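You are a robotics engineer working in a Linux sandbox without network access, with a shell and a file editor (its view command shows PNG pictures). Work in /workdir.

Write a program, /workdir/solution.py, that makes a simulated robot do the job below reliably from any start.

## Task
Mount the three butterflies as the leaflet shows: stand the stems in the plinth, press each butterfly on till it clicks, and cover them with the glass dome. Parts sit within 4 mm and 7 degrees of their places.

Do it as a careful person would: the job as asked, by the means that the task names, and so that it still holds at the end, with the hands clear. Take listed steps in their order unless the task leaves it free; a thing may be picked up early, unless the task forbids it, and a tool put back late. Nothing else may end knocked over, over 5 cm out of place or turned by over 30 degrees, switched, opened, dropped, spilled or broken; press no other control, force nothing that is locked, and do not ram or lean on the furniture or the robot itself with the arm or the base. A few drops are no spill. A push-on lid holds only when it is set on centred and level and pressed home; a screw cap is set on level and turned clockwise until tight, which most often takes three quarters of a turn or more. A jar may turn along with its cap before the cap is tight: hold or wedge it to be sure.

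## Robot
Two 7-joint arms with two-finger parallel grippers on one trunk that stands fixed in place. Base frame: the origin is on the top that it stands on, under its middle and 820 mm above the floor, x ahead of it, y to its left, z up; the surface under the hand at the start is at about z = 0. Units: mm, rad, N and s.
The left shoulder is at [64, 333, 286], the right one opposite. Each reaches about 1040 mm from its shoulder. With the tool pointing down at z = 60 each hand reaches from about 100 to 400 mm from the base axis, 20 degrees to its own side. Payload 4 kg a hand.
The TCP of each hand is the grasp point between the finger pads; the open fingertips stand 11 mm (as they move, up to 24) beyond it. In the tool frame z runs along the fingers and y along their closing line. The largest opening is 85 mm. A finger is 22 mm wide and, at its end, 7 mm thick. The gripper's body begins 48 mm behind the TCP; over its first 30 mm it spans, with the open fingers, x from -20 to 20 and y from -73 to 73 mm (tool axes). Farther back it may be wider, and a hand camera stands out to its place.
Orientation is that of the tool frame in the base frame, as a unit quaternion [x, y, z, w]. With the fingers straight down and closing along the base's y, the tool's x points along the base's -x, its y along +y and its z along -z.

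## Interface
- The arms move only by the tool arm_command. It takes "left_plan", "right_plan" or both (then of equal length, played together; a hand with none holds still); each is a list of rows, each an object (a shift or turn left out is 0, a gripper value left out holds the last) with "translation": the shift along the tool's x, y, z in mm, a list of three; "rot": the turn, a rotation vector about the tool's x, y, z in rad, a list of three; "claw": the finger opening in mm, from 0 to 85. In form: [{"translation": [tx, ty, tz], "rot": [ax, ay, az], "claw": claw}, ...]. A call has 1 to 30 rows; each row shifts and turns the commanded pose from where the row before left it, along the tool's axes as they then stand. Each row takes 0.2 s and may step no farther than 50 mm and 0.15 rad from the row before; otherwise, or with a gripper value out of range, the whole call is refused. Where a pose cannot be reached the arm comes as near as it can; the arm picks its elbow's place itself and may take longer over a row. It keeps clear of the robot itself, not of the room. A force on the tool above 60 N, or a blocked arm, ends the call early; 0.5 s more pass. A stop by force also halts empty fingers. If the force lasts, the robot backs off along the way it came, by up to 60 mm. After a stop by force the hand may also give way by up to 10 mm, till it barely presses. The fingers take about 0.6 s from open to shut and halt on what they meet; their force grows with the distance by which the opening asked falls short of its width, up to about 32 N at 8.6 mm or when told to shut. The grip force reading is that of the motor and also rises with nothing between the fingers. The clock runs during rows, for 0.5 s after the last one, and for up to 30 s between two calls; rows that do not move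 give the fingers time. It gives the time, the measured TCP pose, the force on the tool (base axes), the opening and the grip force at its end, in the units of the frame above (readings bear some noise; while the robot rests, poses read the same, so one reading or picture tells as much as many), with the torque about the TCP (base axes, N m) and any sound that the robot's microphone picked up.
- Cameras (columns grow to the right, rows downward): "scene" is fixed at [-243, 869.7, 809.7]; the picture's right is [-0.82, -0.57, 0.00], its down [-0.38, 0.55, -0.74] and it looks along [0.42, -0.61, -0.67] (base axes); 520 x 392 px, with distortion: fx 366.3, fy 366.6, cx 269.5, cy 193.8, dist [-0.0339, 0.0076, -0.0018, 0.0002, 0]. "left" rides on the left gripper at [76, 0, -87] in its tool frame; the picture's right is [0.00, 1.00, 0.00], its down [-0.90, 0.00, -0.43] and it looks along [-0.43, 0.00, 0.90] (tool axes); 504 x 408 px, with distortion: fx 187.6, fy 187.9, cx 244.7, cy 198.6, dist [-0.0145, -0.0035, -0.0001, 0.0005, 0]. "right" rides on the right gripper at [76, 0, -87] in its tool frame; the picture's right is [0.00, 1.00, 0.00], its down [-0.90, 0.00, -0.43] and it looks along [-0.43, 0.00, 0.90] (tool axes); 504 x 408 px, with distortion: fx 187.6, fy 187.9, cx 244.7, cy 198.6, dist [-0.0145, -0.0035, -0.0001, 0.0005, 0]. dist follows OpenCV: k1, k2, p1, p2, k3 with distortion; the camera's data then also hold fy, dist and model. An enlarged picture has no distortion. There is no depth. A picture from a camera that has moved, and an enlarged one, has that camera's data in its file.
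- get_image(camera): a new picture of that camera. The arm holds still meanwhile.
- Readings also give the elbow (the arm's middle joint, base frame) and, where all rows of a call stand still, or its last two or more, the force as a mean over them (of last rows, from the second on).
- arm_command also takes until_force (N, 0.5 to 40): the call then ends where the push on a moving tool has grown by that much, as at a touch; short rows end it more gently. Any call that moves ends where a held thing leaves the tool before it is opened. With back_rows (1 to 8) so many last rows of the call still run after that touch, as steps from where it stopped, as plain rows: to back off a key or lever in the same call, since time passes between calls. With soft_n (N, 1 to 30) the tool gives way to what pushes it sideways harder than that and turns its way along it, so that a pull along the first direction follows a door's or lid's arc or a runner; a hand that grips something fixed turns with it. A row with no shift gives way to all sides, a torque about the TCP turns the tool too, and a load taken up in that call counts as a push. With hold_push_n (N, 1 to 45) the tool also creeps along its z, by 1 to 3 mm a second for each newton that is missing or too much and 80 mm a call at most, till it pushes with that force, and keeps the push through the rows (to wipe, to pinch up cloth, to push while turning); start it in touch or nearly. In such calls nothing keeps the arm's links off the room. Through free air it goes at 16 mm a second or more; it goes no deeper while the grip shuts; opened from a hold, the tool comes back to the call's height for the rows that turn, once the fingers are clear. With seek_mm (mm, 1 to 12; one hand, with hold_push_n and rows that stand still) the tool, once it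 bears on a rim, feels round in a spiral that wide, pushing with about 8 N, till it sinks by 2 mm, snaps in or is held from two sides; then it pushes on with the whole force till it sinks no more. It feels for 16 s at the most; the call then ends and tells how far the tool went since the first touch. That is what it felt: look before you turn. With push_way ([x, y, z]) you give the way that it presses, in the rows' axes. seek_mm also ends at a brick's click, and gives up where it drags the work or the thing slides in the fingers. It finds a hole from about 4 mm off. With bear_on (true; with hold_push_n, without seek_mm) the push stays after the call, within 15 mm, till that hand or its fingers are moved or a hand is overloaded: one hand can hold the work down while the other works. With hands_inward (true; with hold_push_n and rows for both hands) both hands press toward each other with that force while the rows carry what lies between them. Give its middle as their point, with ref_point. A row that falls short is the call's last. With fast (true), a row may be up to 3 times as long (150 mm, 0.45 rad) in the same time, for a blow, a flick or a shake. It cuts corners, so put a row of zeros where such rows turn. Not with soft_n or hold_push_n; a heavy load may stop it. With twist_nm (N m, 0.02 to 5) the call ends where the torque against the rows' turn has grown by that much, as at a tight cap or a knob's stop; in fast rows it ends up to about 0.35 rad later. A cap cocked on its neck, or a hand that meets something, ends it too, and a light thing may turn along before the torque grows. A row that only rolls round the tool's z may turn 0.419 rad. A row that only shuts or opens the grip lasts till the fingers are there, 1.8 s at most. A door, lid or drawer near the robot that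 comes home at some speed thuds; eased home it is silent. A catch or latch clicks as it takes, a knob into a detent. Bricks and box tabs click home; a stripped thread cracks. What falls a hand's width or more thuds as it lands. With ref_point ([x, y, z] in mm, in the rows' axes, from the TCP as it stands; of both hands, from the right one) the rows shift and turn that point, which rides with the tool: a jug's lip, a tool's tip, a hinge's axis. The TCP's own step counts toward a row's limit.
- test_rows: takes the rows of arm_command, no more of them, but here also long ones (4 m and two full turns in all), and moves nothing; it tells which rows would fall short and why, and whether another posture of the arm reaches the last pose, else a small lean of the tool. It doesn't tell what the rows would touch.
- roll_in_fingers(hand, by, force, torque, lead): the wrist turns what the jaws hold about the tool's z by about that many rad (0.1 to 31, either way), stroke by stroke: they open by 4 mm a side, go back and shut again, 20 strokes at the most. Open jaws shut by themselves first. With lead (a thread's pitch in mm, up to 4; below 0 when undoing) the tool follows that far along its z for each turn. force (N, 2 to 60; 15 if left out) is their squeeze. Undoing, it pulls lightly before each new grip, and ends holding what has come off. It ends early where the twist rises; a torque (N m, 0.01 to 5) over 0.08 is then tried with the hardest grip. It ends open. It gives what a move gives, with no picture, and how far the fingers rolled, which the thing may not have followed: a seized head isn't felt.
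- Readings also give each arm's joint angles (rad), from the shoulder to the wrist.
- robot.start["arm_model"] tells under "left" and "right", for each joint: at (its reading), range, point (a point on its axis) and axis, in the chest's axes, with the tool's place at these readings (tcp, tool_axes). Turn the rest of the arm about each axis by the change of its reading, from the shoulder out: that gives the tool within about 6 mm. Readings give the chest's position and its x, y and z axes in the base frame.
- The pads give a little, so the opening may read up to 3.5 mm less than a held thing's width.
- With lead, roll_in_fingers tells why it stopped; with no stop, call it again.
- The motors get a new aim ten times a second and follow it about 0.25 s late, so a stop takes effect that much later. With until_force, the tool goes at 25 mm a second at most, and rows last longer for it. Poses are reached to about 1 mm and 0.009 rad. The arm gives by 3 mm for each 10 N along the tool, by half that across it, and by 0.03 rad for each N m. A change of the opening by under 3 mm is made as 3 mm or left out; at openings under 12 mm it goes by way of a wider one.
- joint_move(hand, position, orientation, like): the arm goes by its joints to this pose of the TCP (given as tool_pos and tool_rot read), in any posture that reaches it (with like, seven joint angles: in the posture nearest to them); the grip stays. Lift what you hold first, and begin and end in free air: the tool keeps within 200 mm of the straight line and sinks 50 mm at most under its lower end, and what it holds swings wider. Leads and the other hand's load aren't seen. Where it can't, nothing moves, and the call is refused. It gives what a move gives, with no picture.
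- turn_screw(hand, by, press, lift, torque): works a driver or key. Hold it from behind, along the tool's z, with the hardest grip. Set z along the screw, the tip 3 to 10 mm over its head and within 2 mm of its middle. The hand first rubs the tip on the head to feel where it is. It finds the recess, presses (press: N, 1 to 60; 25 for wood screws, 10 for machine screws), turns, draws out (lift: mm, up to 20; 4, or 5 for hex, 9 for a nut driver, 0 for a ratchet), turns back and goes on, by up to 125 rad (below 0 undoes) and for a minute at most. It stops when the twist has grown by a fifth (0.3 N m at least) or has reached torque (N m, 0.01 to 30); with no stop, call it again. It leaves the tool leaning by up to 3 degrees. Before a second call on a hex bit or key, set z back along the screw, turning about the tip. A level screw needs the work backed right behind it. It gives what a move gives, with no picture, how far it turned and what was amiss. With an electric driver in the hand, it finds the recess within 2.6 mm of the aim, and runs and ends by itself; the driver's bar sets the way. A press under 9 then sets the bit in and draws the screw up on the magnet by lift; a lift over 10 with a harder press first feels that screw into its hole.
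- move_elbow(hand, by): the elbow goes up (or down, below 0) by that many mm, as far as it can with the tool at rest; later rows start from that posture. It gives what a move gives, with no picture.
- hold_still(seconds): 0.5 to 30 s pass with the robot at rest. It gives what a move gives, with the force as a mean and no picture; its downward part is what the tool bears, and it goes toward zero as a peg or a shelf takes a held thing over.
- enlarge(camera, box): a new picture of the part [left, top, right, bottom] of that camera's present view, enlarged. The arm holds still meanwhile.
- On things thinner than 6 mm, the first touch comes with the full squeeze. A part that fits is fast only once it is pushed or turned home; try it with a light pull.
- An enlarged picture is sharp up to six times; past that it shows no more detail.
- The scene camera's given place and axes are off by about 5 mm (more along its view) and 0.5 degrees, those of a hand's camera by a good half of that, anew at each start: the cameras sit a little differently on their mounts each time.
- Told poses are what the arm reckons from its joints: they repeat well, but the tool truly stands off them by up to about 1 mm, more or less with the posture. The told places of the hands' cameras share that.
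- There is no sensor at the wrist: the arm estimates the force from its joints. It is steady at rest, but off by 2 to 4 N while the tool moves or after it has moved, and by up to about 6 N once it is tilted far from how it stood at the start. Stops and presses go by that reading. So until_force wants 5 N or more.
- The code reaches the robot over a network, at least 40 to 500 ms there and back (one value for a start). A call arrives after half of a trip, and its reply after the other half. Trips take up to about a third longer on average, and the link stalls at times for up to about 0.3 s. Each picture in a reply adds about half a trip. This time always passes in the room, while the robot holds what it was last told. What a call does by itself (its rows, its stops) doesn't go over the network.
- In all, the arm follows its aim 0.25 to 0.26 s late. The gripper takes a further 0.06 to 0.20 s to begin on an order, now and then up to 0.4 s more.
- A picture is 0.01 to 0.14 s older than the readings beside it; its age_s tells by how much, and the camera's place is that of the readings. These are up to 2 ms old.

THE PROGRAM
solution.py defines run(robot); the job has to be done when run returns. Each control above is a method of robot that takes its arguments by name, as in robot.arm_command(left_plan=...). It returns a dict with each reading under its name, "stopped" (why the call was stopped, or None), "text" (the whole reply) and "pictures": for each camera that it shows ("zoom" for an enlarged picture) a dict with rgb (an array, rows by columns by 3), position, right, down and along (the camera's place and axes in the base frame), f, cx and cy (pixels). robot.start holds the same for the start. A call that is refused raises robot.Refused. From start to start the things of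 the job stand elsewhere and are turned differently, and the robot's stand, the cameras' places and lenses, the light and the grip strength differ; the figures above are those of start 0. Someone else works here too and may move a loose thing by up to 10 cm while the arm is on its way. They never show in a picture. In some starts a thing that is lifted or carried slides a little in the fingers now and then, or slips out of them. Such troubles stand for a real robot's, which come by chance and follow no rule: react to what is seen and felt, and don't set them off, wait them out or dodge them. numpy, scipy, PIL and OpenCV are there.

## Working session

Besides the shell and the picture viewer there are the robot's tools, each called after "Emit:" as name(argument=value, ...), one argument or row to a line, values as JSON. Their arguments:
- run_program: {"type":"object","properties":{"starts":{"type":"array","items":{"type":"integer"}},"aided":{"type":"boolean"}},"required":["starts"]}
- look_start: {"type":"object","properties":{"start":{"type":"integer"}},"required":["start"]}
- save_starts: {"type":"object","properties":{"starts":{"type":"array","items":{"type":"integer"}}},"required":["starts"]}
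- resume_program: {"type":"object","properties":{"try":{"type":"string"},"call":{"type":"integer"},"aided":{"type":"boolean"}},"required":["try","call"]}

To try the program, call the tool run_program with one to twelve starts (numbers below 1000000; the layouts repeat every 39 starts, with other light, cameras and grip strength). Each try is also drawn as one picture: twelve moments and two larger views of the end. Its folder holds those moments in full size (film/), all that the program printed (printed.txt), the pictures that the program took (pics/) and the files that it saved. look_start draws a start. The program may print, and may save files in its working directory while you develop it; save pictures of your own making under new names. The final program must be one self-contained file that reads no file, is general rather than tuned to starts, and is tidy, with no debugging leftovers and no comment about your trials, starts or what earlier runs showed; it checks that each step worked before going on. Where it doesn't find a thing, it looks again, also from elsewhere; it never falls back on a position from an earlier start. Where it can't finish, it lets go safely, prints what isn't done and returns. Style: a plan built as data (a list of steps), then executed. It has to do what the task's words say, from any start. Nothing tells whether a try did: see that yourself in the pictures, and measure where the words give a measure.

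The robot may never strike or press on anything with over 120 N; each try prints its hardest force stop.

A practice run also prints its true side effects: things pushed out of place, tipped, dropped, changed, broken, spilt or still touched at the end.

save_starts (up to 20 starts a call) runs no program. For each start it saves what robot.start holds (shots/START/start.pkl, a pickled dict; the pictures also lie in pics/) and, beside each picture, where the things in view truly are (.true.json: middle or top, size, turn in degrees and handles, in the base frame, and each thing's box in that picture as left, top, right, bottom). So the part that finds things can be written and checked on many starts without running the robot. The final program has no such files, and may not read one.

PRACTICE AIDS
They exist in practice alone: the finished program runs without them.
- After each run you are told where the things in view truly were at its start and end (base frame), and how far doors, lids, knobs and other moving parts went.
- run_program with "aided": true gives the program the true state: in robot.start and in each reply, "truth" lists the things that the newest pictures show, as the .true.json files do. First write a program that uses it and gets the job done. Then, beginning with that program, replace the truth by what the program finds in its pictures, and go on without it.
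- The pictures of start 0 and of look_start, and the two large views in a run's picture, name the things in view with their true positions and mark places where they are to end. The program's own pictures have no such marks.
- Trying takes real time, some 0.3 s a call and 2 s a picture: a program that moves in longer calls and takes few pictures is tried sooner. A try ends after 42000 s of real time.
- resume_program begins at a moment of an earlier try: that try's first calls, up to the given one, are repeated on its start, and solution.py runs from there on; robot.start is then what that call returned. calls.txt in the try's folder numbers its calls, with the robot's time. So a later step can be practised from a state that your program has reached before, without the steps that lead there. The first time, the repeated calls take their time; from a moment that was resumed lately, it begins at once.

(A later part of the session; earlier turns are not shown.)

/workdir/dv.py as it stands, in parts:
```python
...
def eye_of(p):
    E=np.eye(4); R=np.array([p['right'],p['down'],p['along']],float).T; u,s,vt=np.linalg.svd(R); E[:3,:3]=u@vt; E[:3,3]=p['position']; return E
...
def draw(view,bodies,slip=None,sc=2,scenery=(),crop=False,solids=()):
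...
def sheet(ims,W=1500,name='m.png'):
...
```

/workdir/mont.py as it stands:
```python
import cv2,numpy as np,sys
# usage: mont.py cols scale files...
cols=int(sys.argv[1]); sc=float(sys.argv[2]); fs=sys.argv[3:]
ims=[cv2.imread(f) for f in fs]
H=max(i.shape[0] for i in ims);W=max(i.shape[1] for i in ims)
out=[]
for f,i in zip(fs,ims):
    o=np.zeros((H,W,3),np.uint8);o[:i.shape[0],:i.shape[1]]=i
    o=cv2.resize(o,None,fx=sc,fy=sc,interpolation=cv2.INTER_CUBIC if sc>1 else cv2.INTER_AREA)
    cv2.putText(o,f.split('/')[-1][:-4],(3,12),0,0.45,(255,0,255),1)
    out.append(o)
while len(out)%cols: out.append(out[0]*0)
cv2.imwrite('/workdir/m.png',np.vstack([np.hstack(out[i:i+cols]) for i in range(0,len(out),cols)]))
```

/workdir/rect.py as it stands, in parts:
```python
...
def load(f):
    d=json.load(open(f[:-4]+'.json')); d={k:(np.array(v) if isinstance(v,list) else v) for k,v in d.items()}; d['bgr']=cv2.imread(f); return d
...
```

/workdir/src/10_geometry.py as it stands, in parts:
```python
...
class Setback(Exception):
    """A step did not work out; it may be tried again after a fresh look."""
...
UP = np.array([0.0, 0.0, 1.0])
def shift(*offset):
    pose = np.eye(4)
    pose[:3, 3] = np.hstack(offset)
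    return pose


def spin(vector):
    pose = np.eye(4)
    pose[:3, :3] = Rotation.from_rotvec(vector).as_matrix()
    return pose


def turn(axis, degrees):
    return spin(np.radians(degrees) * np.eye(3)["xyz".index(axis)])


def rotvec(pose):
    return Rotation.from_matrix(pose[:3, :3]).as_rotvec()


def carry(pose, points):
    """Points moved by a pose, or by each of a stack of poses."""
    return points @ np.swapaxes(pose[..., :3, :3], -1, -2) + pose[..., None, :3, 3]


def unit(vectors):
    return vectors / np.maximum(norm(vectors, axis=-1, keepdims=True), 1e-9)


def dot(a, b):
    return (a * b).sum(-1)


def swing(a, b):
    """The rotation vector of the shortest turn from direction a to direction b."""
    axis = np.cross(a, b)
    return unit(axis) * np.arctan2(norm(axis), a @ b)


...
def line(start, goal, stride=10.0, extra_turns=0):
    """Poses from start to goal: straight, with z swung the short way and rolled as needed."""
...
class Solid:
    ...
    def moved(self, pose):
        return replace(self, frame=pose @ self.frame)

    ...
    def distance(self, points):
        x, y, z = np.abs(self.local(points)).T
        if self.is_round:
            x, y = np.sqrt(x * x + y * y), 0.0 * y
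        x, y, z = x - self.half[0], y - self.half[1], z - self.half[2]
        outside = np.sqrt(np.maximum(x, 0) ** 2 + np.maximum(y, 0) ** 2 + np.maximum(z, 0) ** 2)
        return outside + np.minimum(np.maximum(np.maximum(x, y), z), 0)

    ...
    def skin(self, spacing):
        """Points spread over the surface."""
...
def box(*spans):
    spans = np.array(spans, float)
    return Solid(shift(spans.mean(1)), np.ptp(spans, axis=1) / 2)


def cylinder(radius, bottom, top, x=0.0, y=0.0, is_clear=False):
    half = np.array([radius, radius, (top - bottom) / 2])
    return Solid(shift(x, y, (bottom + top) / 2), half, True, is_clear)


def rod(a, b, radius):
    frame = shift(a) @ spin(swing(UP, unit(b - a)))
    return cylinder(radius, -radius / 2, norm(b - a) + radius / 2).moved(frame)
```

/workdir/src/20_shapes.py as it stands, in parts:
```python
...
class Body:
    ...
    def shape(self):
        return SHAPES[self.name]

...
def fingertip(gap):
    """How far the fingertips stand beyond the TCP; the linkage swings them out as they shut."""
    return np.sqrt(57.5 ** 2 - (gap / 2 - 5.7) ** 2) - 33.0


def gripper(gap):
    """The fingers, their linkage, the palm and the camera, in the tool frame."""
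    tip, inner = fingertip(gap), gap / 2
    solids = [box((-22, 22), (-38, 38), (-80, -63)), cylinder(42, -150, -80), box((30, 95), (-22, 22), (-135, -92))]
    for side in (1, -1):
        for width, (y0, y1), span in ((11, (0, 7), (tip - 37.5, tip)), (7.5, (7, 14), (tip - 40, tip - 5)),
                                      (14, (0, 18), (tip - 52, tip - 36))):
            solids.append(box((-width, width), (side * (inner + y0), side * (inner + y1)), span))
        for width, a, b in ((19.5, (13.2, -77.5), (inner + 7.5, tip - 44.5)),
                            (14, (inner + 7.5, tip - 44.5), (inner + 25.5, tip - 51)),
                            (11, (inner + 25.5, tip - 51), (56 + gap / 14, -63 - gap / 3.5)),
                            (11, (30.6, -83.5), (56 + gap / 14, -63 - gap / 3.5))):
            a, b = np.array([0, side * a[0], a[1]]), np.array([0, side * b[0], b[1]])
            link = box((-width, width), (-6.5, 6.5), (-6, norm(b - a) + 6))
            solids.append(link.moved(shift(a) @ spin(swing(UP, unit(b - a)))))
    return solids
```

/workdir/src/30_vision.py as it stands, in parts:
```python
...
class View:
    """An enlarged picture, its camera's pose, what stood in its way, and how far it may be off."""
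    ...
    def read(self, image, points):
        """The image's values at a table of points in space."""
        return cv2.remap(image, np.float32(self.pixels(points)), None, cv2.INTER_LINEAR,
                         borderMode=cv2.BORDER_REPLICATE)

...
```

View /workdir/m.png

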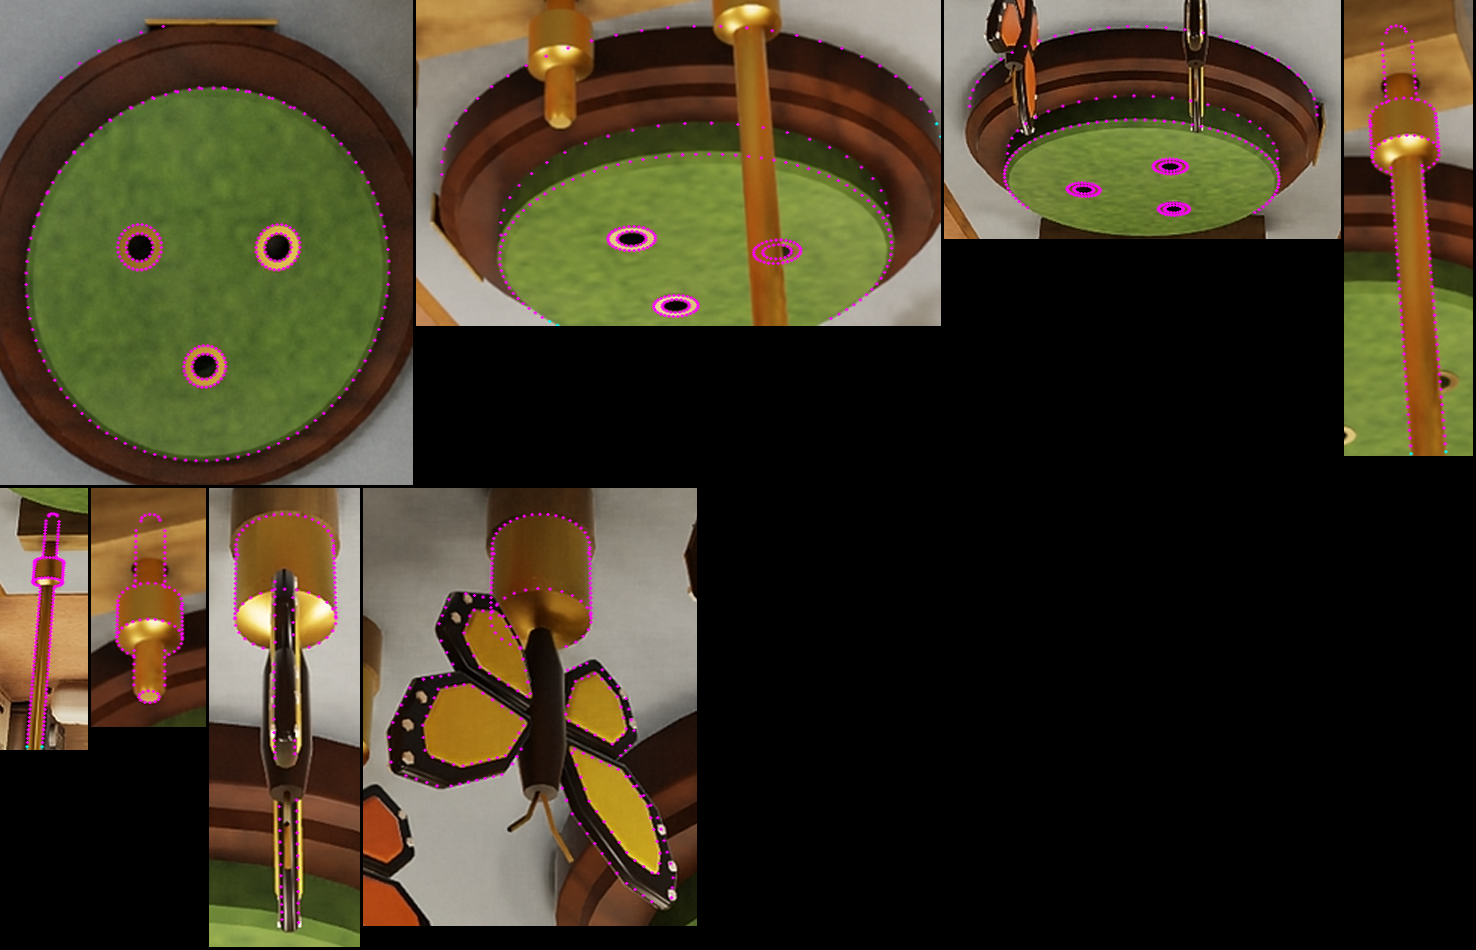

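```bash
cd /workdir; python - <<'EOF'
import pickle,numpy as np
d=pickle.load(open('shots/0/start.pkl','rb'))
print(list(d))
print({k:v for k,v in d['pictures']['left'].items() if k!='rgb'})
print(d['arm_model']['left']['range'])
print(open('runs/011_start26/calls.txt').read()[-1500:])
print(open('runs/011_start26/printed.txt').read()[:6000])
EOF
cat > t3.py <<'EOF'
from dv import *
L=pickle.load(open('runs/012_start14/log.pkl','rb'))
ims=[]
for l in L[2:6]:
    v=View(l['pic'],eye_of(l['pic'])); v.rgb=v.rgb**.55
    ims.append(draw(v,[],None,1.5,solids=[s.moved(l['poses']['left']) for s in gripper(l['gaps']['left'])]))
sheet(ims,1600)
EOF
python t3.py
```

```text
['stopped', 'text', 't', 'left_tool_pos', 'left_tool_rot', 'left_wrist_force', 'left_wrist_torque', 'left_finger_gap', 'left_grasp_force', 'left_joint angles', 'left_elbow', 'right_tool_pos', 'right_tool_rot', 'right_wrist_force', 'right_wrist_torque', 'right_finger_gap', 'right_grasp_force', 'right_joint angles', 'right_elbow', 'chest position', 'chest axes', 'pictures', 'arm_model']
{'position': array([375.7, -83.4, 397.8]), 'right': array([-1.2e-03,  1.0e+00,  7.0e-04]), 'down': array([9.032e-01, 8.000e-04, 4.291e-01]), 'along': array([ 0.4291,  0.0012, -0.9032]), 'f': 187.6, 'cx': 244.7, 'cy': 198.6, 'fy': 187.9, 'dist': array([-0.0145, -0.0035, -0.0001,  0.0005,  0.    ]), 'model': 'radial', 'age_s': 0.105}
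[[-3.05433, 3.05433], [-2.19911, 2.19911], [-3.05433, 3.05433], [0.03491, 2.53073], [-3.05433, 3.05433], [-2.04204, 2.04204], [-3.05433, 3.05433]]
33 44.5 s enlarge
34 46.0 s arm_command
35 47.5 s arm_command
36 47.7 s get_image
37 49.2 s arm_command
38 51.3 s arm_command
39 52.4 s arm_command
40 53.6 s arm_command
41 54.9 s arm_command
42 55.1 s enlarge
43 57.3 s arm_command
44 59.7 s arm_command
45 61.1 s arm_command
46 62.0 s arm_command
47 62.2 s enlarge
48 62.5 s enlarge
49 66.7 s arm_command
50 66.9 s enlarge
51 68.1 s arm_command
52 69.6 s arm_command
53 69.8 s get_image
54 70.0 s enlarge
55 72.2 s arm_command
56 75.3 s arm_command
57 76.6 s arm_command
58 78.3 s arm_command
59 79.9 s arm_command
60 81.2 s arm_command
61 82.5 s arm_command
62 82.7 s enlarge
63 84.3 s arm_command
64 86.7 s arm_command
65 88.7 s arm_command
66 91.0 s arm_command
67 92.3 s arm_command
68 92.5 s enlarge
69 92.8 s get_image
70 95.6 s arm_command
71 95.8 s enlarge
72 97.6 s arm_command
73 99.3 s arm_command
74 101.0 s arm_command
75 101.3 s enlarge
76 102.7 s arm_command
77 104.8 s arm_command
78 106.1 s arm_command
79 106.3 s enlarge
80 108.3 s arm_command
81 111.5 s arm_command
82 112.9 s arm_command
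83 115.2 s arm_command
84 115.4 s enlarge
85 115.7 s get_image
86 118.1 s arm_command
87 118.3 s enlarge
88 119.5 s arm_command
89 121.1 s arm_command
90 122.3 s arm_command
91 122.6 s enlarge
92 124.7 s arm_command
93 126.0 s arm_command
94 127.9 s arm_command
95 130.5 s arm_command
96 130.8 s get_image
97 133.4 s arm_command
98 133.6 s enlarge
99 136.3 s arm_command
100 138.3 s arm_command
101 139.6 s arm_command
102 139.8 s get_image

up [275.3, -330.1, 260.3] F [0.3, -0.1, -0.2] gap 29.9 0.1 |  | []
pre [297.5, -397.1, 96.8] F [-1.0, 0.4, -0.3] gap 24.0 0.1 |  | []
at [296.5, -412.7, 53.3] F [0.0, 0.7, 0.0] gap 24.0 0.1 |  | []
shut [296.5, -412.5, 53.9] F [-0.1, 0.9, 0.1] gap 4.8 35.0 |  | []
lift [296.2, -412.3, 74.1] F [-0.6, -0.1, -2.6] gap 4.8 35.3 |  | []
   T orange enamel butterfly [296.0, -421.0, 58.0] -90.0 0 [36.0, 80.0] [46.0, 12.0, 44.0]
hover [264.2, -278.6, 130.6] F [-0.3, 0.3, -0.4] gap 4.8 35.0 |  | []
obs [362.4, -407.3, 181.8] F [1.6, 0.0, 0.9] gap 85.1 0.0 |  | []
   T orange enamel butterfly [265.0, -288.0, 115.0] -90.0 0 [93.0, 137.0] [46.0, 12.0, 44.0]
   T medium brass stem [264.0, -288.0, 52.0] -90.0 0 [14.0, 89.0] [13.0, 13.0, 75.0]
down [264.4, -279.5, 118.1] F [0.2, 2.3, 2.0] gap 4.8 34.5 | stopped in row 10 (left hand): the force on the tool changed by as muc | []
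   T orange enamel butterfly [265.0, -288.0, 102.0] -90.0 0 [80.0, 124.0] [46.0, 12.0, 44.0]
   T medium brass stem [264.0, -288.0, 51.0] -90.0 0 [14.0, 89.0] [13.0, 13.0, 75.0]
press4 [264.6, -279.1, 117.9] F [0.2, 2.3, 3.9] gap 4.8 35.3 |  | []
press8 [265.0, -279.9, 117.4] F [0.4, 1.8, 7.1] gap 4.8 34.5 |  | []
press12 [265.6, -280.6, 116.5] F [-0.1, 3.3, 12.3] gap 4.8 34.9 |  | ['heard: snap']
['chest position: [0.1, -0.0, 285.9]', 'chest axes: [[1.0, 0.0, 0.0001], [0.0, 1.0, -0.0001], [-0.0001, 0.0001, 1.0]]', 'head pan, tilt: [-0.387, 1.058]', 'heard: snap'] ['stopped', 'text', 't', 'left_tool_pos', 'left_tool_rot', 'left_wrist_force', 'left_mean force', 'left_wrist_torque', 'left_finger_gap', 'left_grasp_force', 'left_elbow', 'right_tool_pos', 'right_tool_rot', 'right_wrist_force', 'right_mean force', 'right_wrist_torque', 'right_finger_gap', 'right_grasp_force', 'right_elbow', 'chest position', 'chest axes', 'head pan, tilt', 'heard', 'truth', 'pictures']
   T orange enamel butterfly [266.0, -289.0, 101.0] -90.0 1 [79.0, 123.0] [46.0, 12.0, 44.0]
   T medium brass stem [265.0, -289.0, 51.0] -90.0 2 [14.0, 89.0] [13.0, 13.0, 75.0]
rest [265.8, -280.7, 116.5] F [-0.1, 3.2, 12.2] gap 4.8 34.9 |  | []
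open [265.1, -279.3, 116.6] F [0.2, 1.0, -0.2] gap 24.0 0.0 |  | []
   T orange enamel butterfly [265.0, -289.0, 101.0] -90.0 0 [79.0, 123.0] [46.0, 12.0, 44.0]
   T medium brass stem [265.0, -289.0, 52.0] -90.0 0 [14.0, 89.0] [13.0, 13.0, 75.0]
knob [306.9, -76.5, 179.4] F [1.8, -0.5, 0.8] gap 85.1 0.0 |  | []
shut [308.0, -75.8, 183.3] F [2.7, -1.2, 9.6] gap 23.5 37.5 |  | []
rest [307.9, -75.8, 183.3] F [2.7, -1.3, 9.9] gap 23.5 37.8 |  | []
lift [306.2, -75.2, 198.8] F [0.1, 1.0, -1.8] gap 23.5 37.0 |  | []
rest [306.2, -75.4, 198.8] F [0.1, 1.0, -1.9] gap 23.5 37.5 |  | []
over [275.9, -305.0, 349.7] F [1.1, -0.1, -3.2] gap 23.5 38.5 |  | []
   T glass dome [275.0, -305.0, 264.0] -120.0 0 [174.0, 353.0] [111.0, 111.0, 179.0]
near [273.9, -306.7, 219.9] F [-0.8, 1.3, -2.3] gap 23.5 38.1 |  | []
   T glass dome [273.0, -307.0, 134.0] -120.0 0 [45.0, 224.0] [111.0, 111.0, 179.0]
down [274.6, -306.9, 199.9] F [-1.6, -0.2, -2.5] gap 23.5 37.9 | stopped in row 9 (right hand): the force on the tool changed by as muc | []
open [273.8, -306.4, 199.6] F [-1.7, 0.1, -0.7] gap 59.6 0.1 |  | []
   T glass dome [274.0, -307.0, 114.0] -120.0 0 [24.0, 203.0] [111.0, 111.0, 179.0]
   T long brass stem [294.0, -306.0, 67.0] -91.0 4 [14.0, 119.0] [13.0, 13.0, 105.0]
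   T medium brass stem [265.0, -289.0, 52.0] -90.0 0 [14.0, 89.0] [13.0, 13.0, 75.0]
   T short brass stem [264.0, -324.0, 37.0] -90.0 0 [14.0, 59.0] [13.0, 13.0, 45.0]
   T orange enamel butterfly [265.0, -289.0, 101.0] -90.0 0 [79.0, 123.0] [46.0, 12.0, 44.0]
   T display plinth [275.0, -306.0, 21.0] -90.0 0 [8.0, 34.0] [128.0, 128.0, 26.0]
```

View /workdir/m.png

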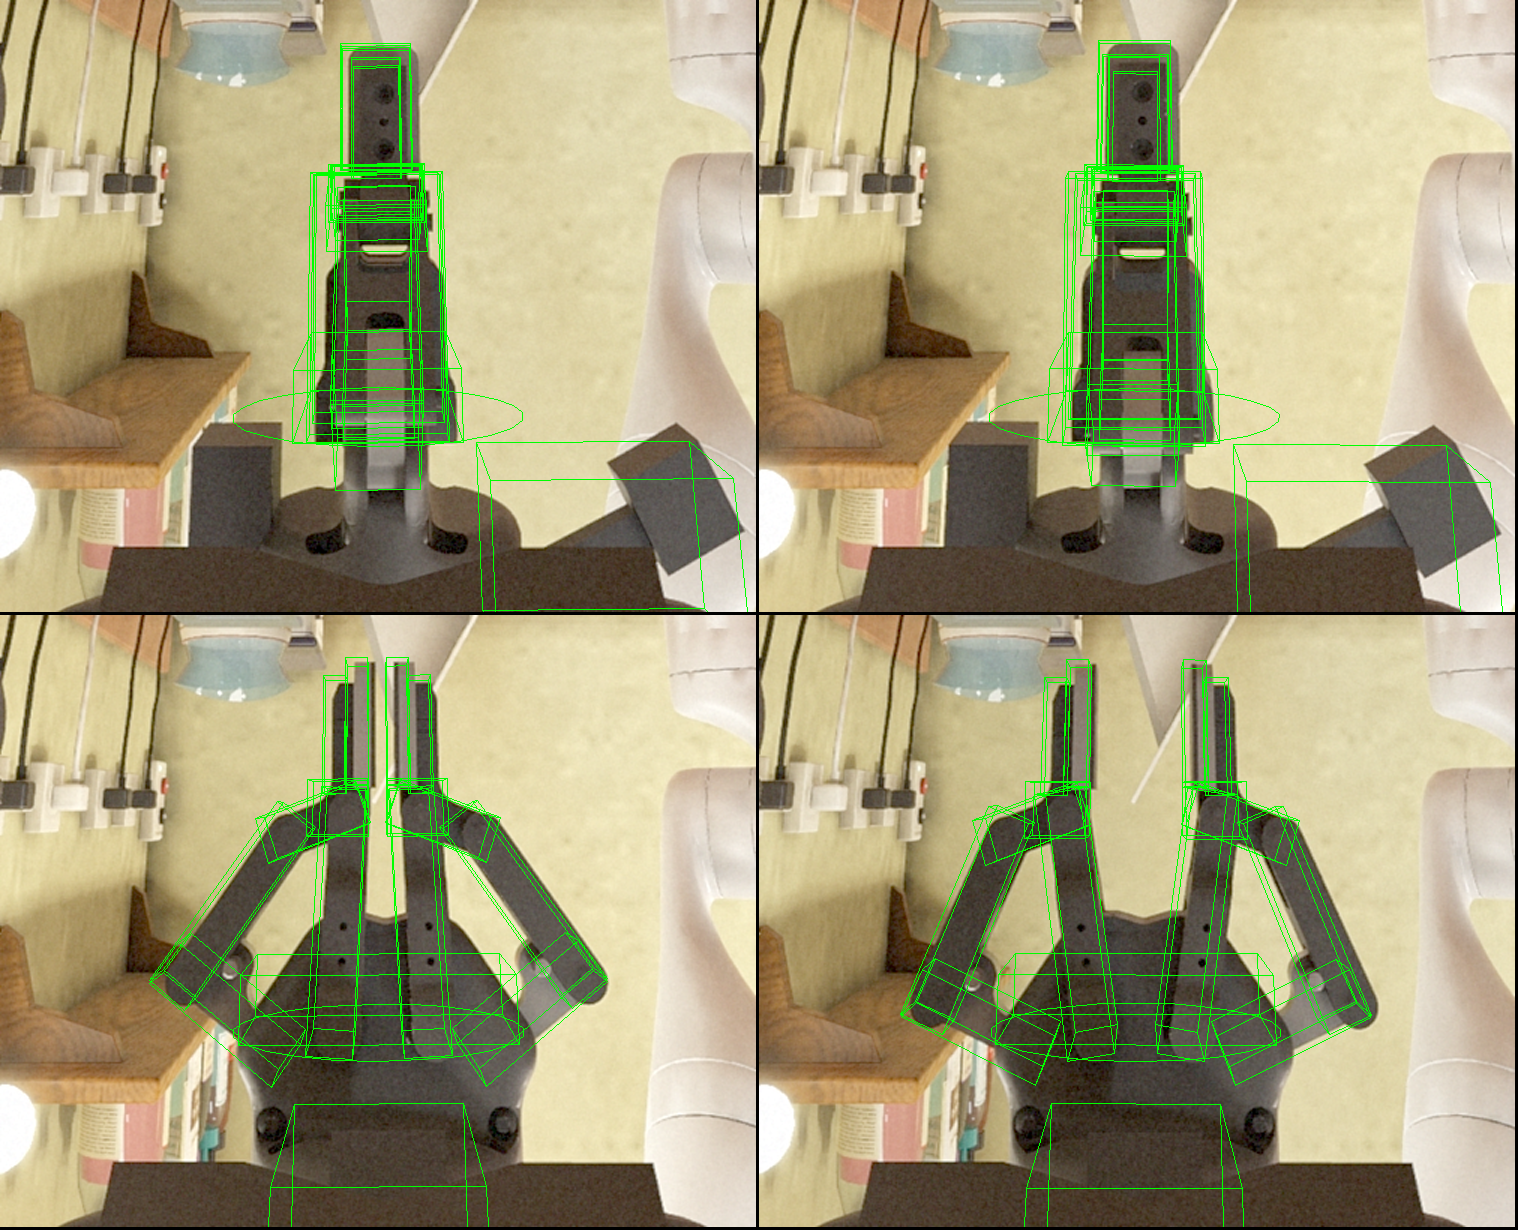

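```bash
cd /workdir; python - <<'EOF'
s=open('src/20_shapes.py').read()
a=s.index('def gripper(gap):')
s=s[:a]+'''def gripper(gap):
    """The camera, the palm, the fingers and their linkage, in the tool frame."""
    tip, inner = fingertip(gap), gap / 2
    solids = [box((30, 106), (-22, 22), (-135, -83)), box((-58, -30), (-22, 22), (-135, -83)),
              cylinder(44, -160, -104), box((-20, 20), (-42, 42), (-104, -72)), box((-18, 18), (-22, 22), (-72, -53))]
    for side in (1, -1):
        for width, (y0, y1), span in ((11, (0, 6.5), (tip - 37.5, tip)), (7.5, (6.5, 13), (tip - 40, tip - 5)),
                                      (14, (0, 18), (tip - 52, tip - 37.5))):
            solids.append(box((-width, width), (side * (inner + y0), side * (inner + y1)), span))
        root, joint = np.array([0, side * 13.2, -77.5]), np.array([0, side * (inner + 7.5), tip - 44.5])
        knuckle = np.array([0, side * (inner + 25.5), tip - 51])
        crank = np.array([0, side * (57 + gap / 9), -65 - gap / 3.2])
        for width, a, b in ((18, root, root + 0.65 * (joint - root)), (13.5, root, joint), (14, joint, knuckle),
                            (11, knuckle, crank), (7, np.array([0, side * 30.6, -83.5]), crank)):
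            link = box((-width, width), (-6.5, 6.5), (-6, norm(b - a) + 6))
            solids.append(link.moved(shift(a) @ spin(swing(UP, unit(b - a)))))
    return solids
'''
open('src/20_shapes.py','w').write(s)
EOF
cat > src/40_hands.py <<'EOF'


# --------------------------------------------------------------------------------------- hands

SHOULDERS = {"left": (60.0, 330.0, 286.0), "right": (60.0, -330.0, 286.0)}
UPPER_ARM, FOREARM, WRIST_TO_TCP, ARM_RADIUS = 420.8, 314.3, 309.4, 50.0
OPEN = 85.0
AMPLE = 20.0


def hanging(heading, lean=0.0):
    """The tool turned down, its camera toward the heading, leaning away from the camera's side."""
    return turn("z", heading - 180) @ turn("y", lean + 180)


def frame_of(position, *axes):
    pose = shift(position)
    pose[:3, :3] = Rotation.from_matrix(np.transpose(axes)).as_matrix()
    return pose


def eye_of(picture):
    return frame_of(picture["position"], picture["right"], picture["down"], picture["along"])


def clearance(poses, solids, obstacles):
    """For each pose, how near the solids that it carries come to the obstacles (AMPLE at most)."""
    gaps = np.full(len(poses), AMPLE)
    rough = carry(poses, np.vstack([solid.skin(40) for solid in solids]))
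    fine = np.vstack([solid.skin(np.clip(solid.half.min() / 1.5, 4.5, 12)) for solid in solids])
    for obstacle in obstacles:
        near = obstacle.distance(rough).min(1) < gaps + 28
        if near.any():
            gaps[near] = np.minimum(gaps[near], obstacle.distance(carry(poses[near], fine)).min(1))
    return gaps


class Link:
    """The robot's controls, with the latest readings and all that it has heard."""

    def __init__(self, robot):
        self.robot, self.readings, self.sounds = robot, dict(robot.start), []

    def call(self, control, **arguments):
        try:
            reply = getattr(self.robot, control)(**arguments)
        except self.robot.Refused as refusal:
            raise Setback(f"the robot refused: {refusal}") from refusal
        self.readings.update(reply)
        if reply.get("heard"):
            self.sounds.append(str(reply["heard"]))
        return reply


class Hand:
    """One arm with its gripper and its camera; load is what it holds, in the tool frame."""

    def __init__(self, link, side):
        self.link, self.side, self.load = link, side, None
        self.shoulder = np.array(SHOULDERS[side])
        self.lens = link.readings["pictures"][side]
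        self.mount = inv(self.pose) @ eye_of(self.lens)
        self.mount_error, self.doubt = np.eye(4), 3.0

    def reading(self, name):
        return np.array(self.link.readings[f"{self.side}_{name}"], float)

    @property
    def pose(self):
        return frame_of(self.reading("tool_pos"), *Rotation.from_quat(self.reading("tool_rot")).as_matrix().T)

    @property
    def gap(self):
        return float(np.clip(self.reading("finger_gap"), 0, OPEN))

    @property
    def held(self):
        return Body(self.load.name, self.pose @ self.load.pose)

    def cargo(self):
        """All that moves with the tool, in its frame."""
        return gripper(self.gap) + (self.load.solids() if self.load else [])

    def arm(self):
        """The arm's links where they are now."""
        joints = [self.shoulder * (1, 1, 0), self.shoulder, self.reading("elbow"),
                  *carry(self.pose, np.outer([-WRIST_TO_TCP, -175], UP))]
        return [rod(a, b, ARM_RADIUS) for a, b in zip(joints, joints[1:])]

    def posture(self, poses):
        """Points along the arm, elbow up, and how far (about rad) each pose is from being awkward."""
        pointing, closing = poses[:, :3, 2], poses[:, :3, 1]
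        wrist = poses[:, :3, 3] - WRIST_TO_TCP * pointing
        reach, out = norm(wrist - self.shoulder, axis=1), unit(wrist - self.shoulder)
        hinge = unit(np.cross(UP, out))
        ahead = (reach ** 2 + UPPER_ARM ** 2 - FOREARM ** 2) / (2 * reach)
        rise = np.sqrt(np.maximum(UPPER_ARM ** 2 - ahead ** 2, 0))
        elbow = self.shoulder + ahead[:, None] * out + rise[:, None] * np.cross(out, hinge)
        forearm = unit(wrist - elbow)
        bend_axis = unit(np.cross(forearm, pointing))
        swivel, bend, roll = np.arccos(np.clip(
            [dot(bend_axis, hinge), dot(forearm, pointing), -dot(bend_axis, closing)], -1, 1))
        ease = np.min([(reach - 258) / 150, (725 - reach) / 150, 2.0 - swivel, bend - 0.3, 1.9 - bend,
                       2.75 - roll], axis=0)
        spine = [elbow + share * (wrist - elbow) for share in np.linspace(0, 1, 6)]
        spine += [wrist + length * pointing for length in (50, 100, 140)]
        return np.stack(spine, 1), ease

    def room(self, poses, solids, obstacles):
        """The clearance of arm and cargo in each pose; below zero also where it is out of reach."""
        poses = np.array(poses)
        spine, ease = self.posture(poses)
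        gaps = np.minimum(AMPLE, np.where(ease < 0, 100 * ease - 1, AMPLE))
        for obstacle in obstacles:
            gaps = np.minimum(gaps, obstacle.distance(spine).min(1) - ARM_RADIUS)
        worth = gaps > -30
        if worth.any():
            gaps[worth] = np.minimum(gaps[worth], clearance(poses[worth], solids, obstacles))
        return gaps

    def command(self, rows, **options):
        """Play rows; tells whether they ended at a touch that was asked for."""
        for first in range(0, len(rows), 30):
            plan = {f"{self.side}_plan": rows[first:first + 30]}
            stopped = self.link.call("arm_command", **plan, **options).get("stopped")
            if stopped and "as much as was asked" in stopped:
                return True
            if stopped:
                raise Setback(stopped)
        return False

    def move(self, goal, stride=30.0, extra_turns=0, **options):
        poses = [self.pose, *line(self.pose, goal, stride, extra_turns)]
        steps = [inv(a) @ b for a, b in zip(poses, poses[1:])]
        rows = [{"translation": step[:3, 3].tolist(), "rot": rotvec(step).tolist()} for step in steps]
        return self.command(rows, **options)

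    def off(self, goal):
        """How far the fingertips are from where that pose would have them, turning included."""
        miss = inv(self.pose) @ goal
        return norm(miss[:3, 3]) + 30 * norm(rotvec(miss))

    def home_in(self, goal, tolerance=0.6):
        for _ in range(4):
            if self.off(goal) > tolerance:
                self.move(goal, 10.0)

    def grip(self, gap):
        self.command([{"claw": float(gap)}])

    def picture(self, points=None):
        """A picture enlarged on the points, or of all that the camera sees."""
        size = np.array(self.lens["rgb"].shape[1::-1], float)
        middle, half = size / 2, size / 2
        if points is not None:
            local = carry(inv(self.pose @ self.mount @ self.mount_error), points)
            rays = np.clip(local[:, :2] / np.maximum(local[:, 2:], 1), -1.5, 1.5)
            square = dot(rays, rays)[:, None]
            k1, k2 = self.lens.get("dist", (0, 0))[:2]
            pixels = (self.lens["cx"], self.lens["cy"]) + self.lens["f"] * rays * (1 + square * (k1 + k2 * square))
            pixels = np.clip(pixels, 0, size)
            half = size / 2 * np.clip(1.08 * np.max(np.ptp(pixels, axis=0) / size), 1 / 6, 1)
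            middle = np.clip((pixels.min(0) + pixels.max(0)) / 2, half, size - half)
        reply = self.link.call("enlarge", camera=self.side, box=np.r_[middle - half, middle + half].tolist())
        return reply["pictures"]["zoom"]
EOF
python - <<'EOF'
s=open('/workdir/src/10_geometry.py').read()
s=s.replace("x, y, z = np.abs(self.local(points)).T","x, y, z = np.moveaxis(np.abs(self.local(points)), -1, 0)")
open('/workdir/src/10_geometry.py','w').write(s)
EOF
cat > dev_collect1.py <<'EOF'
def run(robot):
    import pickle
    link=Link(robot); H={s:Hand(link,s) for s in SHOULDERS}; log=[]
    def rep(h,G,tag=''):
        e=inv(G)@h.pose
        print(tag,h.side,h.pose[:3,3].round(1),'err',(h.pose[:3,3]-G[:3,3]).round(2),rotvec(e).round(4),'q',h.reading('joint angles').round(2),'elbow',h.reading('elbow'),h.posture(G[None])[0][0,0].round(),h.posture(G[None])[1].round(2))
    def go(h,G):
        k=max((0,1,-1),key=lambda k:min(0.05,h.posture(line(h.pose,G,10,k))[1].min()))
        h.move(G,40,k); rep(h,G)
    def snap(h,P,tag):
        pic=h.picture(P)
        log.append(dict(tag=tag,hand=h.side,pic=pic,poses={g:H[g].pose for g in H},gaps={g:H[g].gap for g in H},truth=link.readings.get('truth')))
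    def cube(c,r,z0,z1): return np.array([[c[0]+r*np.cos(a),c[1]+r*np.sin(a),z] for a in np.arange(8)*np.pi/4 for z in (z0,z1)])
    L,R=H['left'],H['right']
    go(L,shift(310,-40,313)@hanging(180)); go(R,shift(324,-450,313)@hanging(0))
    for h in (L,R):
        link.call('move_elbow',hand=h.side,by=150); rep(h,h.pose,'elbow')
    snap(L,None,'wide'); snap(R,None,'wide')
    T={t['name']:t for l in log for t in l['truth']}
    dome=T['glass dome']['centre']
    PL=cube((275,-306),66,8,34)
    for h in (L,R):
        for y in (-350,-100): snap(h,np.array([[x,y+d,z] for x in (140,410) for d in (-135,135) for z in (0,40)]),'tile')
    go(L,shift(330,200,300)@hanging(180))
    for p,azs in [((324,-450,313),(0,90,270)),((330,-380,200),(270,0,60)),((340,-330,140),(60,0,270)),((340,-250,300),(270,0,60))]:
        for az in azs:
            go(R,shift(p)@hanging(az)); snap(R,PL,'plinth')
            if p[2]==140 or p[2]==200:
                snap(R,cube((255,-421),62,8,60),'pegs'); snap(R,cube((277,-203),55,8,100),'rack')
            if p[2]==300:
                snap(R,cube(dome,60,0,180),'dome'); snap(R,cube(dome,20,145,180),'knob')
    G=R.pose@shift(0,0,-5)
    for i in range(4): R.move(G,10); rep(R,G,'small')
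    for d in (.2,.4,.8,-.3,-.3):
        G=R.pose@shift(d,0,0); R.move(G,10); rep(R,G,f'small {d}')
    go(R,shift(324,-450,313)@hanging(0)); go(R,shift(250,-630,330)@hanging(270))
    for p,azs in [((310,-140,313),(180,270,0)),((290,-240,220),(0,270,200))]:
        for az in azs:
            go(L,shift(p)@hanging(az)); snap(L,PL,'plinth')
            if p[2]==220: snap(L,cube(dome,20,145,180),'knob'); snap(L,cube(dome,60,0,180),'dome')
    pickle.dump(log,open('log.pkl','wb'))
EOF
cat src/[1-4]*.py dev_collect1.py > solution.py
```

```text
(no output)
```

Emit:
run_program(
  starts=[3],
  aided=true,
)

```text
start 3: the program ran to its end; ended at 83 s after 82 calls; force stops 0; side effects: none; picture: runs/013_start3/film.png
truly, at the start (base frame, mm): long brass stem middle [315.0, -203.0, 65.0], turned -90.0 degrees; medium brass stem middle [239.0, -203.0, 50.0], turned -90.0 degrees; short brass stem middle [277.0, -203.0, 35.0], turned -90.0 degrees; glass dome middle [229.0, -84.0, 98.0], turned 13.0 degrees; blue enamel butterfly middle [213.0, -421.0, 38.0], turned -90.0 degrees; orange enamel butterfly middle [297.0, -421.0, 38.0], turned -90.0 degrees; yellow enamel butterfly middle [255.0, -421.0, 38.0], turned -90.0 degrees; battery charger plug middle [618.0, -505.0, 260.0], turned -90.0 degrees; curling wand plug middle [618.0, -440.0, 260.0], turned -90.0 degrees; wax warmer plug middle [618.0, 50.0, 260.0], turned -90.0 degrees; oil diffuser plug middle [618.0, -640.0, 260.0], turned -90.0 degrees; nail lamp plug middle [618.0, -150.0, 260.0], turned -90.0 degrees; toothbrush charger plug middle [618.0, -350.0, 260.0], turned -90.0 degrees; curling wand cord middle [500.0, -447.0, 49.0]; battery charger cord middle [599.0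, -489.0, 86.0]; lavender oil bottle pump middle [349.0, -715.0, 157.0], slid to -0.0 (shut 0.0, open 14.0)
truly, at the end (base frame, mm): long brass stem middle [315.0, -203.0, 65.0], turned -90.0 degrees; medium brass stem middle [239.0, -203.0, 50.0], turned -90.0 degrees; short brass stem middle [277.0, -203.0, 35.0], turned -90.0 degrees; glass dome middle [229.0, -84.0, 98.0], turned 13.0 degrees; blue enamel butterfly middle [213.0, -421.0, 38.0], turned -90.0 degrees; orange enamel butterfly middle [297.0, -421.0, 38.0], turned -90.0 degrees; yellow enamel butterfly middle [255.0, -421.0, 38.0], turned -90.0 degrees; display plinth middle [275.0, -306.0, 21.0], turned -90.0 degrees; butterfly parts board middle [275.0, -250.0, 13.0], turned -90.0 degrees; lavender oil bottle pump middle [349.0, -715.0, 157.0], slid to -0.0 (shut 0.0, open 14.0); nail lamp button middle [505.0, -275.0, 109.0], slid to -0.0 (shut 0.0, open 3.0); nail lamp middle [485.0, -220.0, 53.0], turned -90.0 degrees; lavender oil bottle middle [355.0, -715.0, 67.0], turned -90.0 degrees; curling wand switch middle [235.0, -530.0, 44.0], turned to -0.0 degrees (shut 0.0, open 50.0); wax heat dial middle [387.0, -10.0, 40.0], turned to 0.0 degrees (shut 0.0, open 140.0); curling wand middle [240.0, -630.0, 18.0], turned -90.0 degrees
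truly, parts that move: lavender oil bottle pump slides from 0 (shut) to 14 (open) mm: -0 at the start, -0 to -0 on the way, -0 at the end; oil diffuser lid turns from 0 (shut) to 100 (open) degrees: -0 at the start, -0 to -0 on the way, -0 at the end; wax heat dial turns from 0 (shut) to 140 (open) degrees: 0 at the start, 0 to 0 on the way, 0 at the end; curling wand switch turns from 0 (shut) to 50 (open) degrees: -0 at the start, -0 to -0 on the way, -0 at the end; ring box lid turns from 0 (shut) to 115 (open) degrees: -0 at the start, -0 to -0 on the way, -0 at the end; roller heater lid turns from 0 (shut) to 95 (open) degrees: -0 at the start, -0 to -0 on the way, -0 at the end; hair dryer switch turns from 0 (shut) to 50 (open) degrees: -0 at the start, -0 to -0 on the way, -0 at the end; roller heater switch turns from 0 (shut) to 50 (open) degrees: -0 at the start, -0 to -0 on the way, -0 at the end
 51.9 -344.   706. ] [  49. -333.  707.] [0.63]
small right [ 340.  -249.4  304.7] err [0.23 0.91 0.  ] [-0.     -0.      0.0027] q [ 0.65 -0.04  0.36  1.9   0.01  1.27  0.75] elbow [  52.1 -342.9  706. ] [  49. -333.  707.] [0.63]
small 0.2 right [ 340.  -249.5  304.7] err [-0.1  -0.27 -0.  ] [-0.001   0.0017  0.    ] q [ 0.65 -0.04  0.36  1.91  0.01  1.27  0.75] elbow [  52.1 -342.9  706. ] [  50. -333.  707.] [0.63]
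small 0.4 right [ 340.  -249.5  304.7] err [-0.2  -0.35 -0.  ] [-0. -0.  0.] q [ 0.65 -0.04  0.36  1.91  0.01  1.27  0.75] elbow [  52.1 -342.9  706. ] [  49. -333.  707.] [0.64]
small 0.8 right [ 340.5 -248.5  305.6] err [0.1  0.31 0.9 ] [-0. -0.  0.] q [ 0.65 -0.04  0.36  1.9   0.01  1.27  0.75] elbow [  53.1 -342.8  706. ] [  49. -333.  707.] [0.64]
small -0.3 right [ 340.5 -248.6  305.5] err [ 0.15  0.16 -0.1 ] [-0. -0.  0.] q [ 0.65 -0.04  0.36  1.9   0.01  1.27  0.75] elbow [  53.1 -342.8  706. ] [  49. -333.  707.] [0.63]
small -0.3 right [ 340.5 -248.6  305.5] err [0.15 0.26 0.  ] [-0. -0.  0.] q [ 0.65 -0.04  0.36  1.9   0.01  1.27  0.75] elbow [  53.1 -342.8  706. ] [  49. -333.  707.] [0.63]
 right [ 323.8 -451.1  312.9] err [-0.2 -1.1 -0.1] [ 0.    -0.008  0.004] q [ 0.36 -0.06  0.76  1.89  0.05  1.31  0.38] elbow [  43.1 -344.2  706.2] [  48. -325.  707.] [0.6]
 right [ 250.4 -630.4  329.2] err [ 0.4 -0.4 -0.8] [ 0.0014 -0.0014 -0.    ] q [-0.04  0.18  1.16  1.69 -0.17  1.38 -0.34] elbow [ 140.1 -343.   699. ] [  85. -370.  704.] [0.54]
 left [ 311.5 -140.6  312.4] err [ 1.5 -0.6 -0.6] [-0.002  0.     0.002] q [ 0.93  0.57 -0.29  1.08  0.16  1.51  1.96] elbow [199.9 152.1 641.2] [163. 137. 645.] [0.4]
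 left [ 310.2 -140.2  312.7] err [ 0.2 -0.2 -0.3] [-0.0014  0.0014 -0.0057] q [ 1.11  0.55  0.06  1.1  -0.03  1.5   0.51] elbow [163.  135.9 645.1] [163. 137. 645.] [0.4]
 left [ 310.4 -139.7  313.4] err [0.4 0.3 0.4] [-0.004  0.002  0.002] q [ 1.29  0.55  0.4   1.11 -0.21  1.51 -0.93] elbow [128.  117.  641.9] [163. 137. 645.] [0.4]
 left [ 290.2 -239.   220.2] err [0.2 1.  0.2] [ 0.002 -0.002 -0.002] q [ 1.34  0.82  0.39  0.92 -0.28  1.44 -1.03] elbow [135.8  31.1 571.9] [174.  48. 577.] [0.43]
 left [ 289.9 -241.6  220. ] err [-0.1 -1.6  0. ] [-0.     -0.0057 -0.0028] q [ 1.2   0.82  0.03  0.9  -0.02  1.43  0.39] elbow [176.   47.1 574.1] [174.  48. 577.] [0.43]
 left [ 290.5 -239.5  219.4] err [ 0.5  0.5 -0.6] [0.0059 0.001  0.0073] q [ 1.1   0.82 -0.22  0.92  0.16  1.41  1.53] elbow [204.1  61.  576.2] [174.  48. 577.] [0.43]
```

```bash
cd /workdir; cut -c1-200 runs/013_start3/printed.txt | head -32; python mont.py 8 0.4 runs/013_start3/pics/*zoom.png
```

```text
 left [309.5 -40.  312.9] err [-0.5  0.  -0.1] [ 0.002 -0.002  0.002] q [ 0.78  0.35 -0.29  1.43  0.1   1.38  2.08] elbow [166.1 233.9 682. ] [137. 215. 683.] [0.52]
 right [ 323.2 -449.2  314.2] err [-0.8  0.8  1.2] [-0.004  0.004 -0.006] q [-0.05 -0.05  0.36  1.88  0.02  1.3   0.41] elbow [  39.9 -334.9  706. ] [  48. -325.  707.] [0.6]
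elbow left [309.9 -39.9 312.9] err [0. 0. 0.] [0. 0. 0.] q [ 0.78  0.35 -0.29  1.42  0.1   1.38  2.08] elbow [166.  234.  681.1] [137. 216. 683.] [0.53]
elbow right [ 323.3 -449.5  314.1] err [0. 0. 0.] [-0.  0.  0.] q [-0.06 -0.05  0.36  1.88  0.02  1.3   0.41] elbow [  40.9 -335.1  706. ] [  46. -324.  707.] [0.6]
 left [329.3 200.4 300.3] err [-0.7  0.4  0.3] [ 0.002  0.    -0.   ] q [ 0.32  0.   -0.12  1.88 -0.    1.26  2.7 ] elbow [ 62.  334.9 707. ] [ 61. 330. 707.] [0.06]
 right [ 324.4 -450.1  312.4] err [ 0.4 -0.1 -0.6] [ 0.    -0.006  0.004] q [-0.06 -0.04  0.36  1.88  0.02  1.3   0.41] elbow [  45.8 -335.1  706. ] [  48. -325.  707.] [0.6]
 right [ 324.  -450.4  312.5] err [ 0.  -0.4 -0.5] [-0.0014  0.0071 -0.0057] q [-0.02 -0.04  0.4   1.88  0.01  1.3   2.  ] elbow [  44.1 -336.   706.1] [  48. -325.  707.] [0.6]
 right [ 324.  -450.4  312.7] err [ 0.  -0.4 -0.3] [0.0042 0.0042 0.0057] q [-0.14 -0.04  0.28  1.88  0.01  1.3  -1.16] elbow [  43.1 -332.8  706. ] [  48. -325.  707.] [0.6]
 right [ 328.9 -379.9  199.6] err [-1.1  0.1 -0.4] [-0.0014  0.0014  0.0028] q [-0.03  0.06  0.16  2.18 -0.01  0.9  -1.37] elbow [  88.2 -336.1  705.9] [  89. -335.  706.] [0.6]
 right [ 330.6 -380.   199.8] err [ 0.6  0.  -0.2] [ 0.002  0.002 -0.006] q [-0.12  0.07  0.08  2.18 -0.01  0.9   0.21] elbow [  88.1 -339.1  706. ] [  89. -335.  706.] [0.6]
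 right [ 329.7 -380.7  199.8] err [-0.3 -0.7 -0.2] [-0.002   0.0035  0.0027] q [-0.18  0.07  0.02  2.18 -0.    0.89  1.24] elbow [  86.9 -340.   705.8] [  89. -335.  706.] [0.6]
 right [ 339.7 -329.6  139.8] err [-0.3  0.4 -0.2] [ 0.0077 -0.0094 -0.0045] q [-0.04  0.22 -0.05  2.26  0.02  0.67  1.03] elbow [ 150.1 -339.1  697.2] [ 147. -330.  698.] [0.36]
 right [ 340.  -330.2  139.6] err [ 0.  -0.2 -0.4] [-0.002  0.006  0.004] q [ 0.12  0.2   0.15  2.28 -0.04  0.65  0.05] elbow [ 146.2 -325.2  697.9] [ 147. -330.  698.] [0.36]
 right [ 340.4 -330.5  139.8] err [ 0.4 -0.5 -0.2] [-0.0014 -0.0099  0.0028] q [ 0.4   0.22  0.49  2.28 -0.18  0.68 -1.35] elbow [ 148.9 -298.8  696. ] [ 147. -330.  698.] [0.36]
 right [ 338.9 -248.7  300.3] err [-1.1  1.3  0.3] [ 0.0042  0.0042 -0.    ] q [ 0.66 -0.04  0.36  1.92  0.02  1.25 -1.87] elbow [  54.1 -342.   706. ] [  53. -332.  707.] [0.64]
 right [ 340.6 -249.9  300.1] err [0.6 0.1 0.1] [-0.004 -0.008 -0.008] q [ 0.65 -0.02  0.37  1.91  0.01  1.26 -0.28] elbow [  57.9 -338.9  706.9] [  53. -332.  707.] [0.64]
 right [ 339.8 -250.3  299.7] err [-0.2 -0.3 -0.3] [-0.0047  0.0042  0.0017] q [ 0.65 -0.04  0.36  1.92  0.01  1.25  0.76] elbow [  53.1 -341.8  706.1] [  53. -332.  707.] [0.64]
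small right [ 339.5 -250.5  304.7] err [-0.27 -0.19  0.  ] [-0.     -0.      0.0027] q [ 0.65 -0.04  0.36  1.91  0.02  1.27  0.75] elbow [  50.9 -343.9  706.1] [  49. -333.  707.] [0.63]
small right [ 339.8 -250.4  304.5] err [ 0.03 -0.09 -0.2 ] [-0.     -0.      0.0027] q [ 0.65 -0.04  0.36  1.91  0.02  1.27  0.75] elbow [  51.9 -344.   706. ] [  49. -333.  707.] [0.63]
small right [ 339.8 -250.5  304.5] err [ 0.03 -0.19 -0.2 ] [-0.001   0.0017 -0.0062] q [ 0.65 -0.04  0.36  1.91  0.02  1.27  0.76] elbow [  51.9 -344.   706. ] [  49. -333.  707.] [0.63]
small right [ 340.  -249.4  304.7] err [0.23 0.91 0.  ] [-0.     -0.      0.0027] q [ 0.65 -0.04  0.36  1.9   0.01  1.27  0.75] elbow [  52.1 -342.9  706. ] [  49. -333.  707.] [0.63]
small 0.2 right [ 340.  -249.5  304.7] err [-0.1  -0.27 -0.  ] [-0.001   0.0017  0.    ] q [ 0.65 -0.04  0.36  1.91  0.01  1.27  0.75] elbow [  52.1 -342.9  706. ] [  50. -333.  707.] [0.63]
small 0.4 right [ 340.  -249.5  304.7] err [-0.2  -0.35 -0.  ] [-0. -0.  0.] q [ 0.65 -0.04  0.36  1.91  0.01  1.27  0.75] elbow [  52.1 -342.9  706. ] [  49. -333.  707.] [0.64]
small 0.8 right [ 340.5 -248.5  305.6] err [0.1  0.31 0.9 ] [-0. -0.  0.] q [ 0.65 -0.04  0.36  1.9   0.01  1.27  0.75] elbow [  53.1 -342.8  706. ] [  49. -333.  707.] [0.64]
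small -0.3 right [ 340.5 -248.6  305.5] err [ 0.15  0.16 -0.1 ] [-0. -0.  0.] q [ 0.65 -0.04  0.36  1.9   0.01  1.27  0.75] elbow [  53.1 -342.8  706. ] [  49. -333.  707.] [0.63]
small -0.3 right [ 340.5 -248.6  305.5] err [0.15 0.26 0.  ] [-0. -0.  0.] q [ 0.65 -0.04  0.36  1.9   0.01  1.27  0.75] elbow [  53.1 -342.8  706. ] [  49. -333.  707.] [0.63]
 right [ 323.8 -451.1  312.9] err [-0.2 -1.1 -0.1] [ 0.    -0.008  0.004] q [ 0.36 -0.06  0.76  1.89  0.05  1.31  0.38] elbow [  43.1 -344.2  706.2] [  48. -325.  707.] [0.6]
 right [ 250.4 -630.4  329.2] err [ 0.4 -0.4 -0.8] [ 0.0014 -0.0014 -0.    ] q [-0.04  0.18  1.16  1.69 -0.17  1.38 -0.34] elbow [ 140.1 -343.   699. ] [  85. -370.  704.] [0.54]
 left [ 311.5 -140.6  312.4] err [ 1.5 -0.6 -0.6] [-0.002  0.     0.002] q [ 0.93  0.57 -0.29  1.08  0.16  1.51  1.96] elbow [199.9 152.1 641.2] [163. 137. 645.] [0.4]
 left [ 310.2 -140.2  312.7] err [ 0.2 -0.2 -0.3] [-0.0014  0.0014 -0.0057] q [ 1.11  0.55  0.06  1.1  -0.03  1.5   0.51] elbow [163.  135.9 645.1] [163. 137. 645.] [0.4]
 left [ 310.4 -139.7  313.4] err [0.4 0.3 0.4] [-0.004  0.002  0.002] q [ 1.29  0.55  0.4   1.11 -0.21  1.51 -0.93] elbow [128.  117.  641.9] [163. 137. 645.] [0.4]
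 left [ 290.2 -239.   220.2] err [0.2 1.  0.2] [ 0.002 -0.002 -0.002] q [ 1.34  0.82  0.39  0.92 -0.28  1.44 -1.03] elbow [135.8  31.1 571.9] [174.  48. 577.] [0.43]
```

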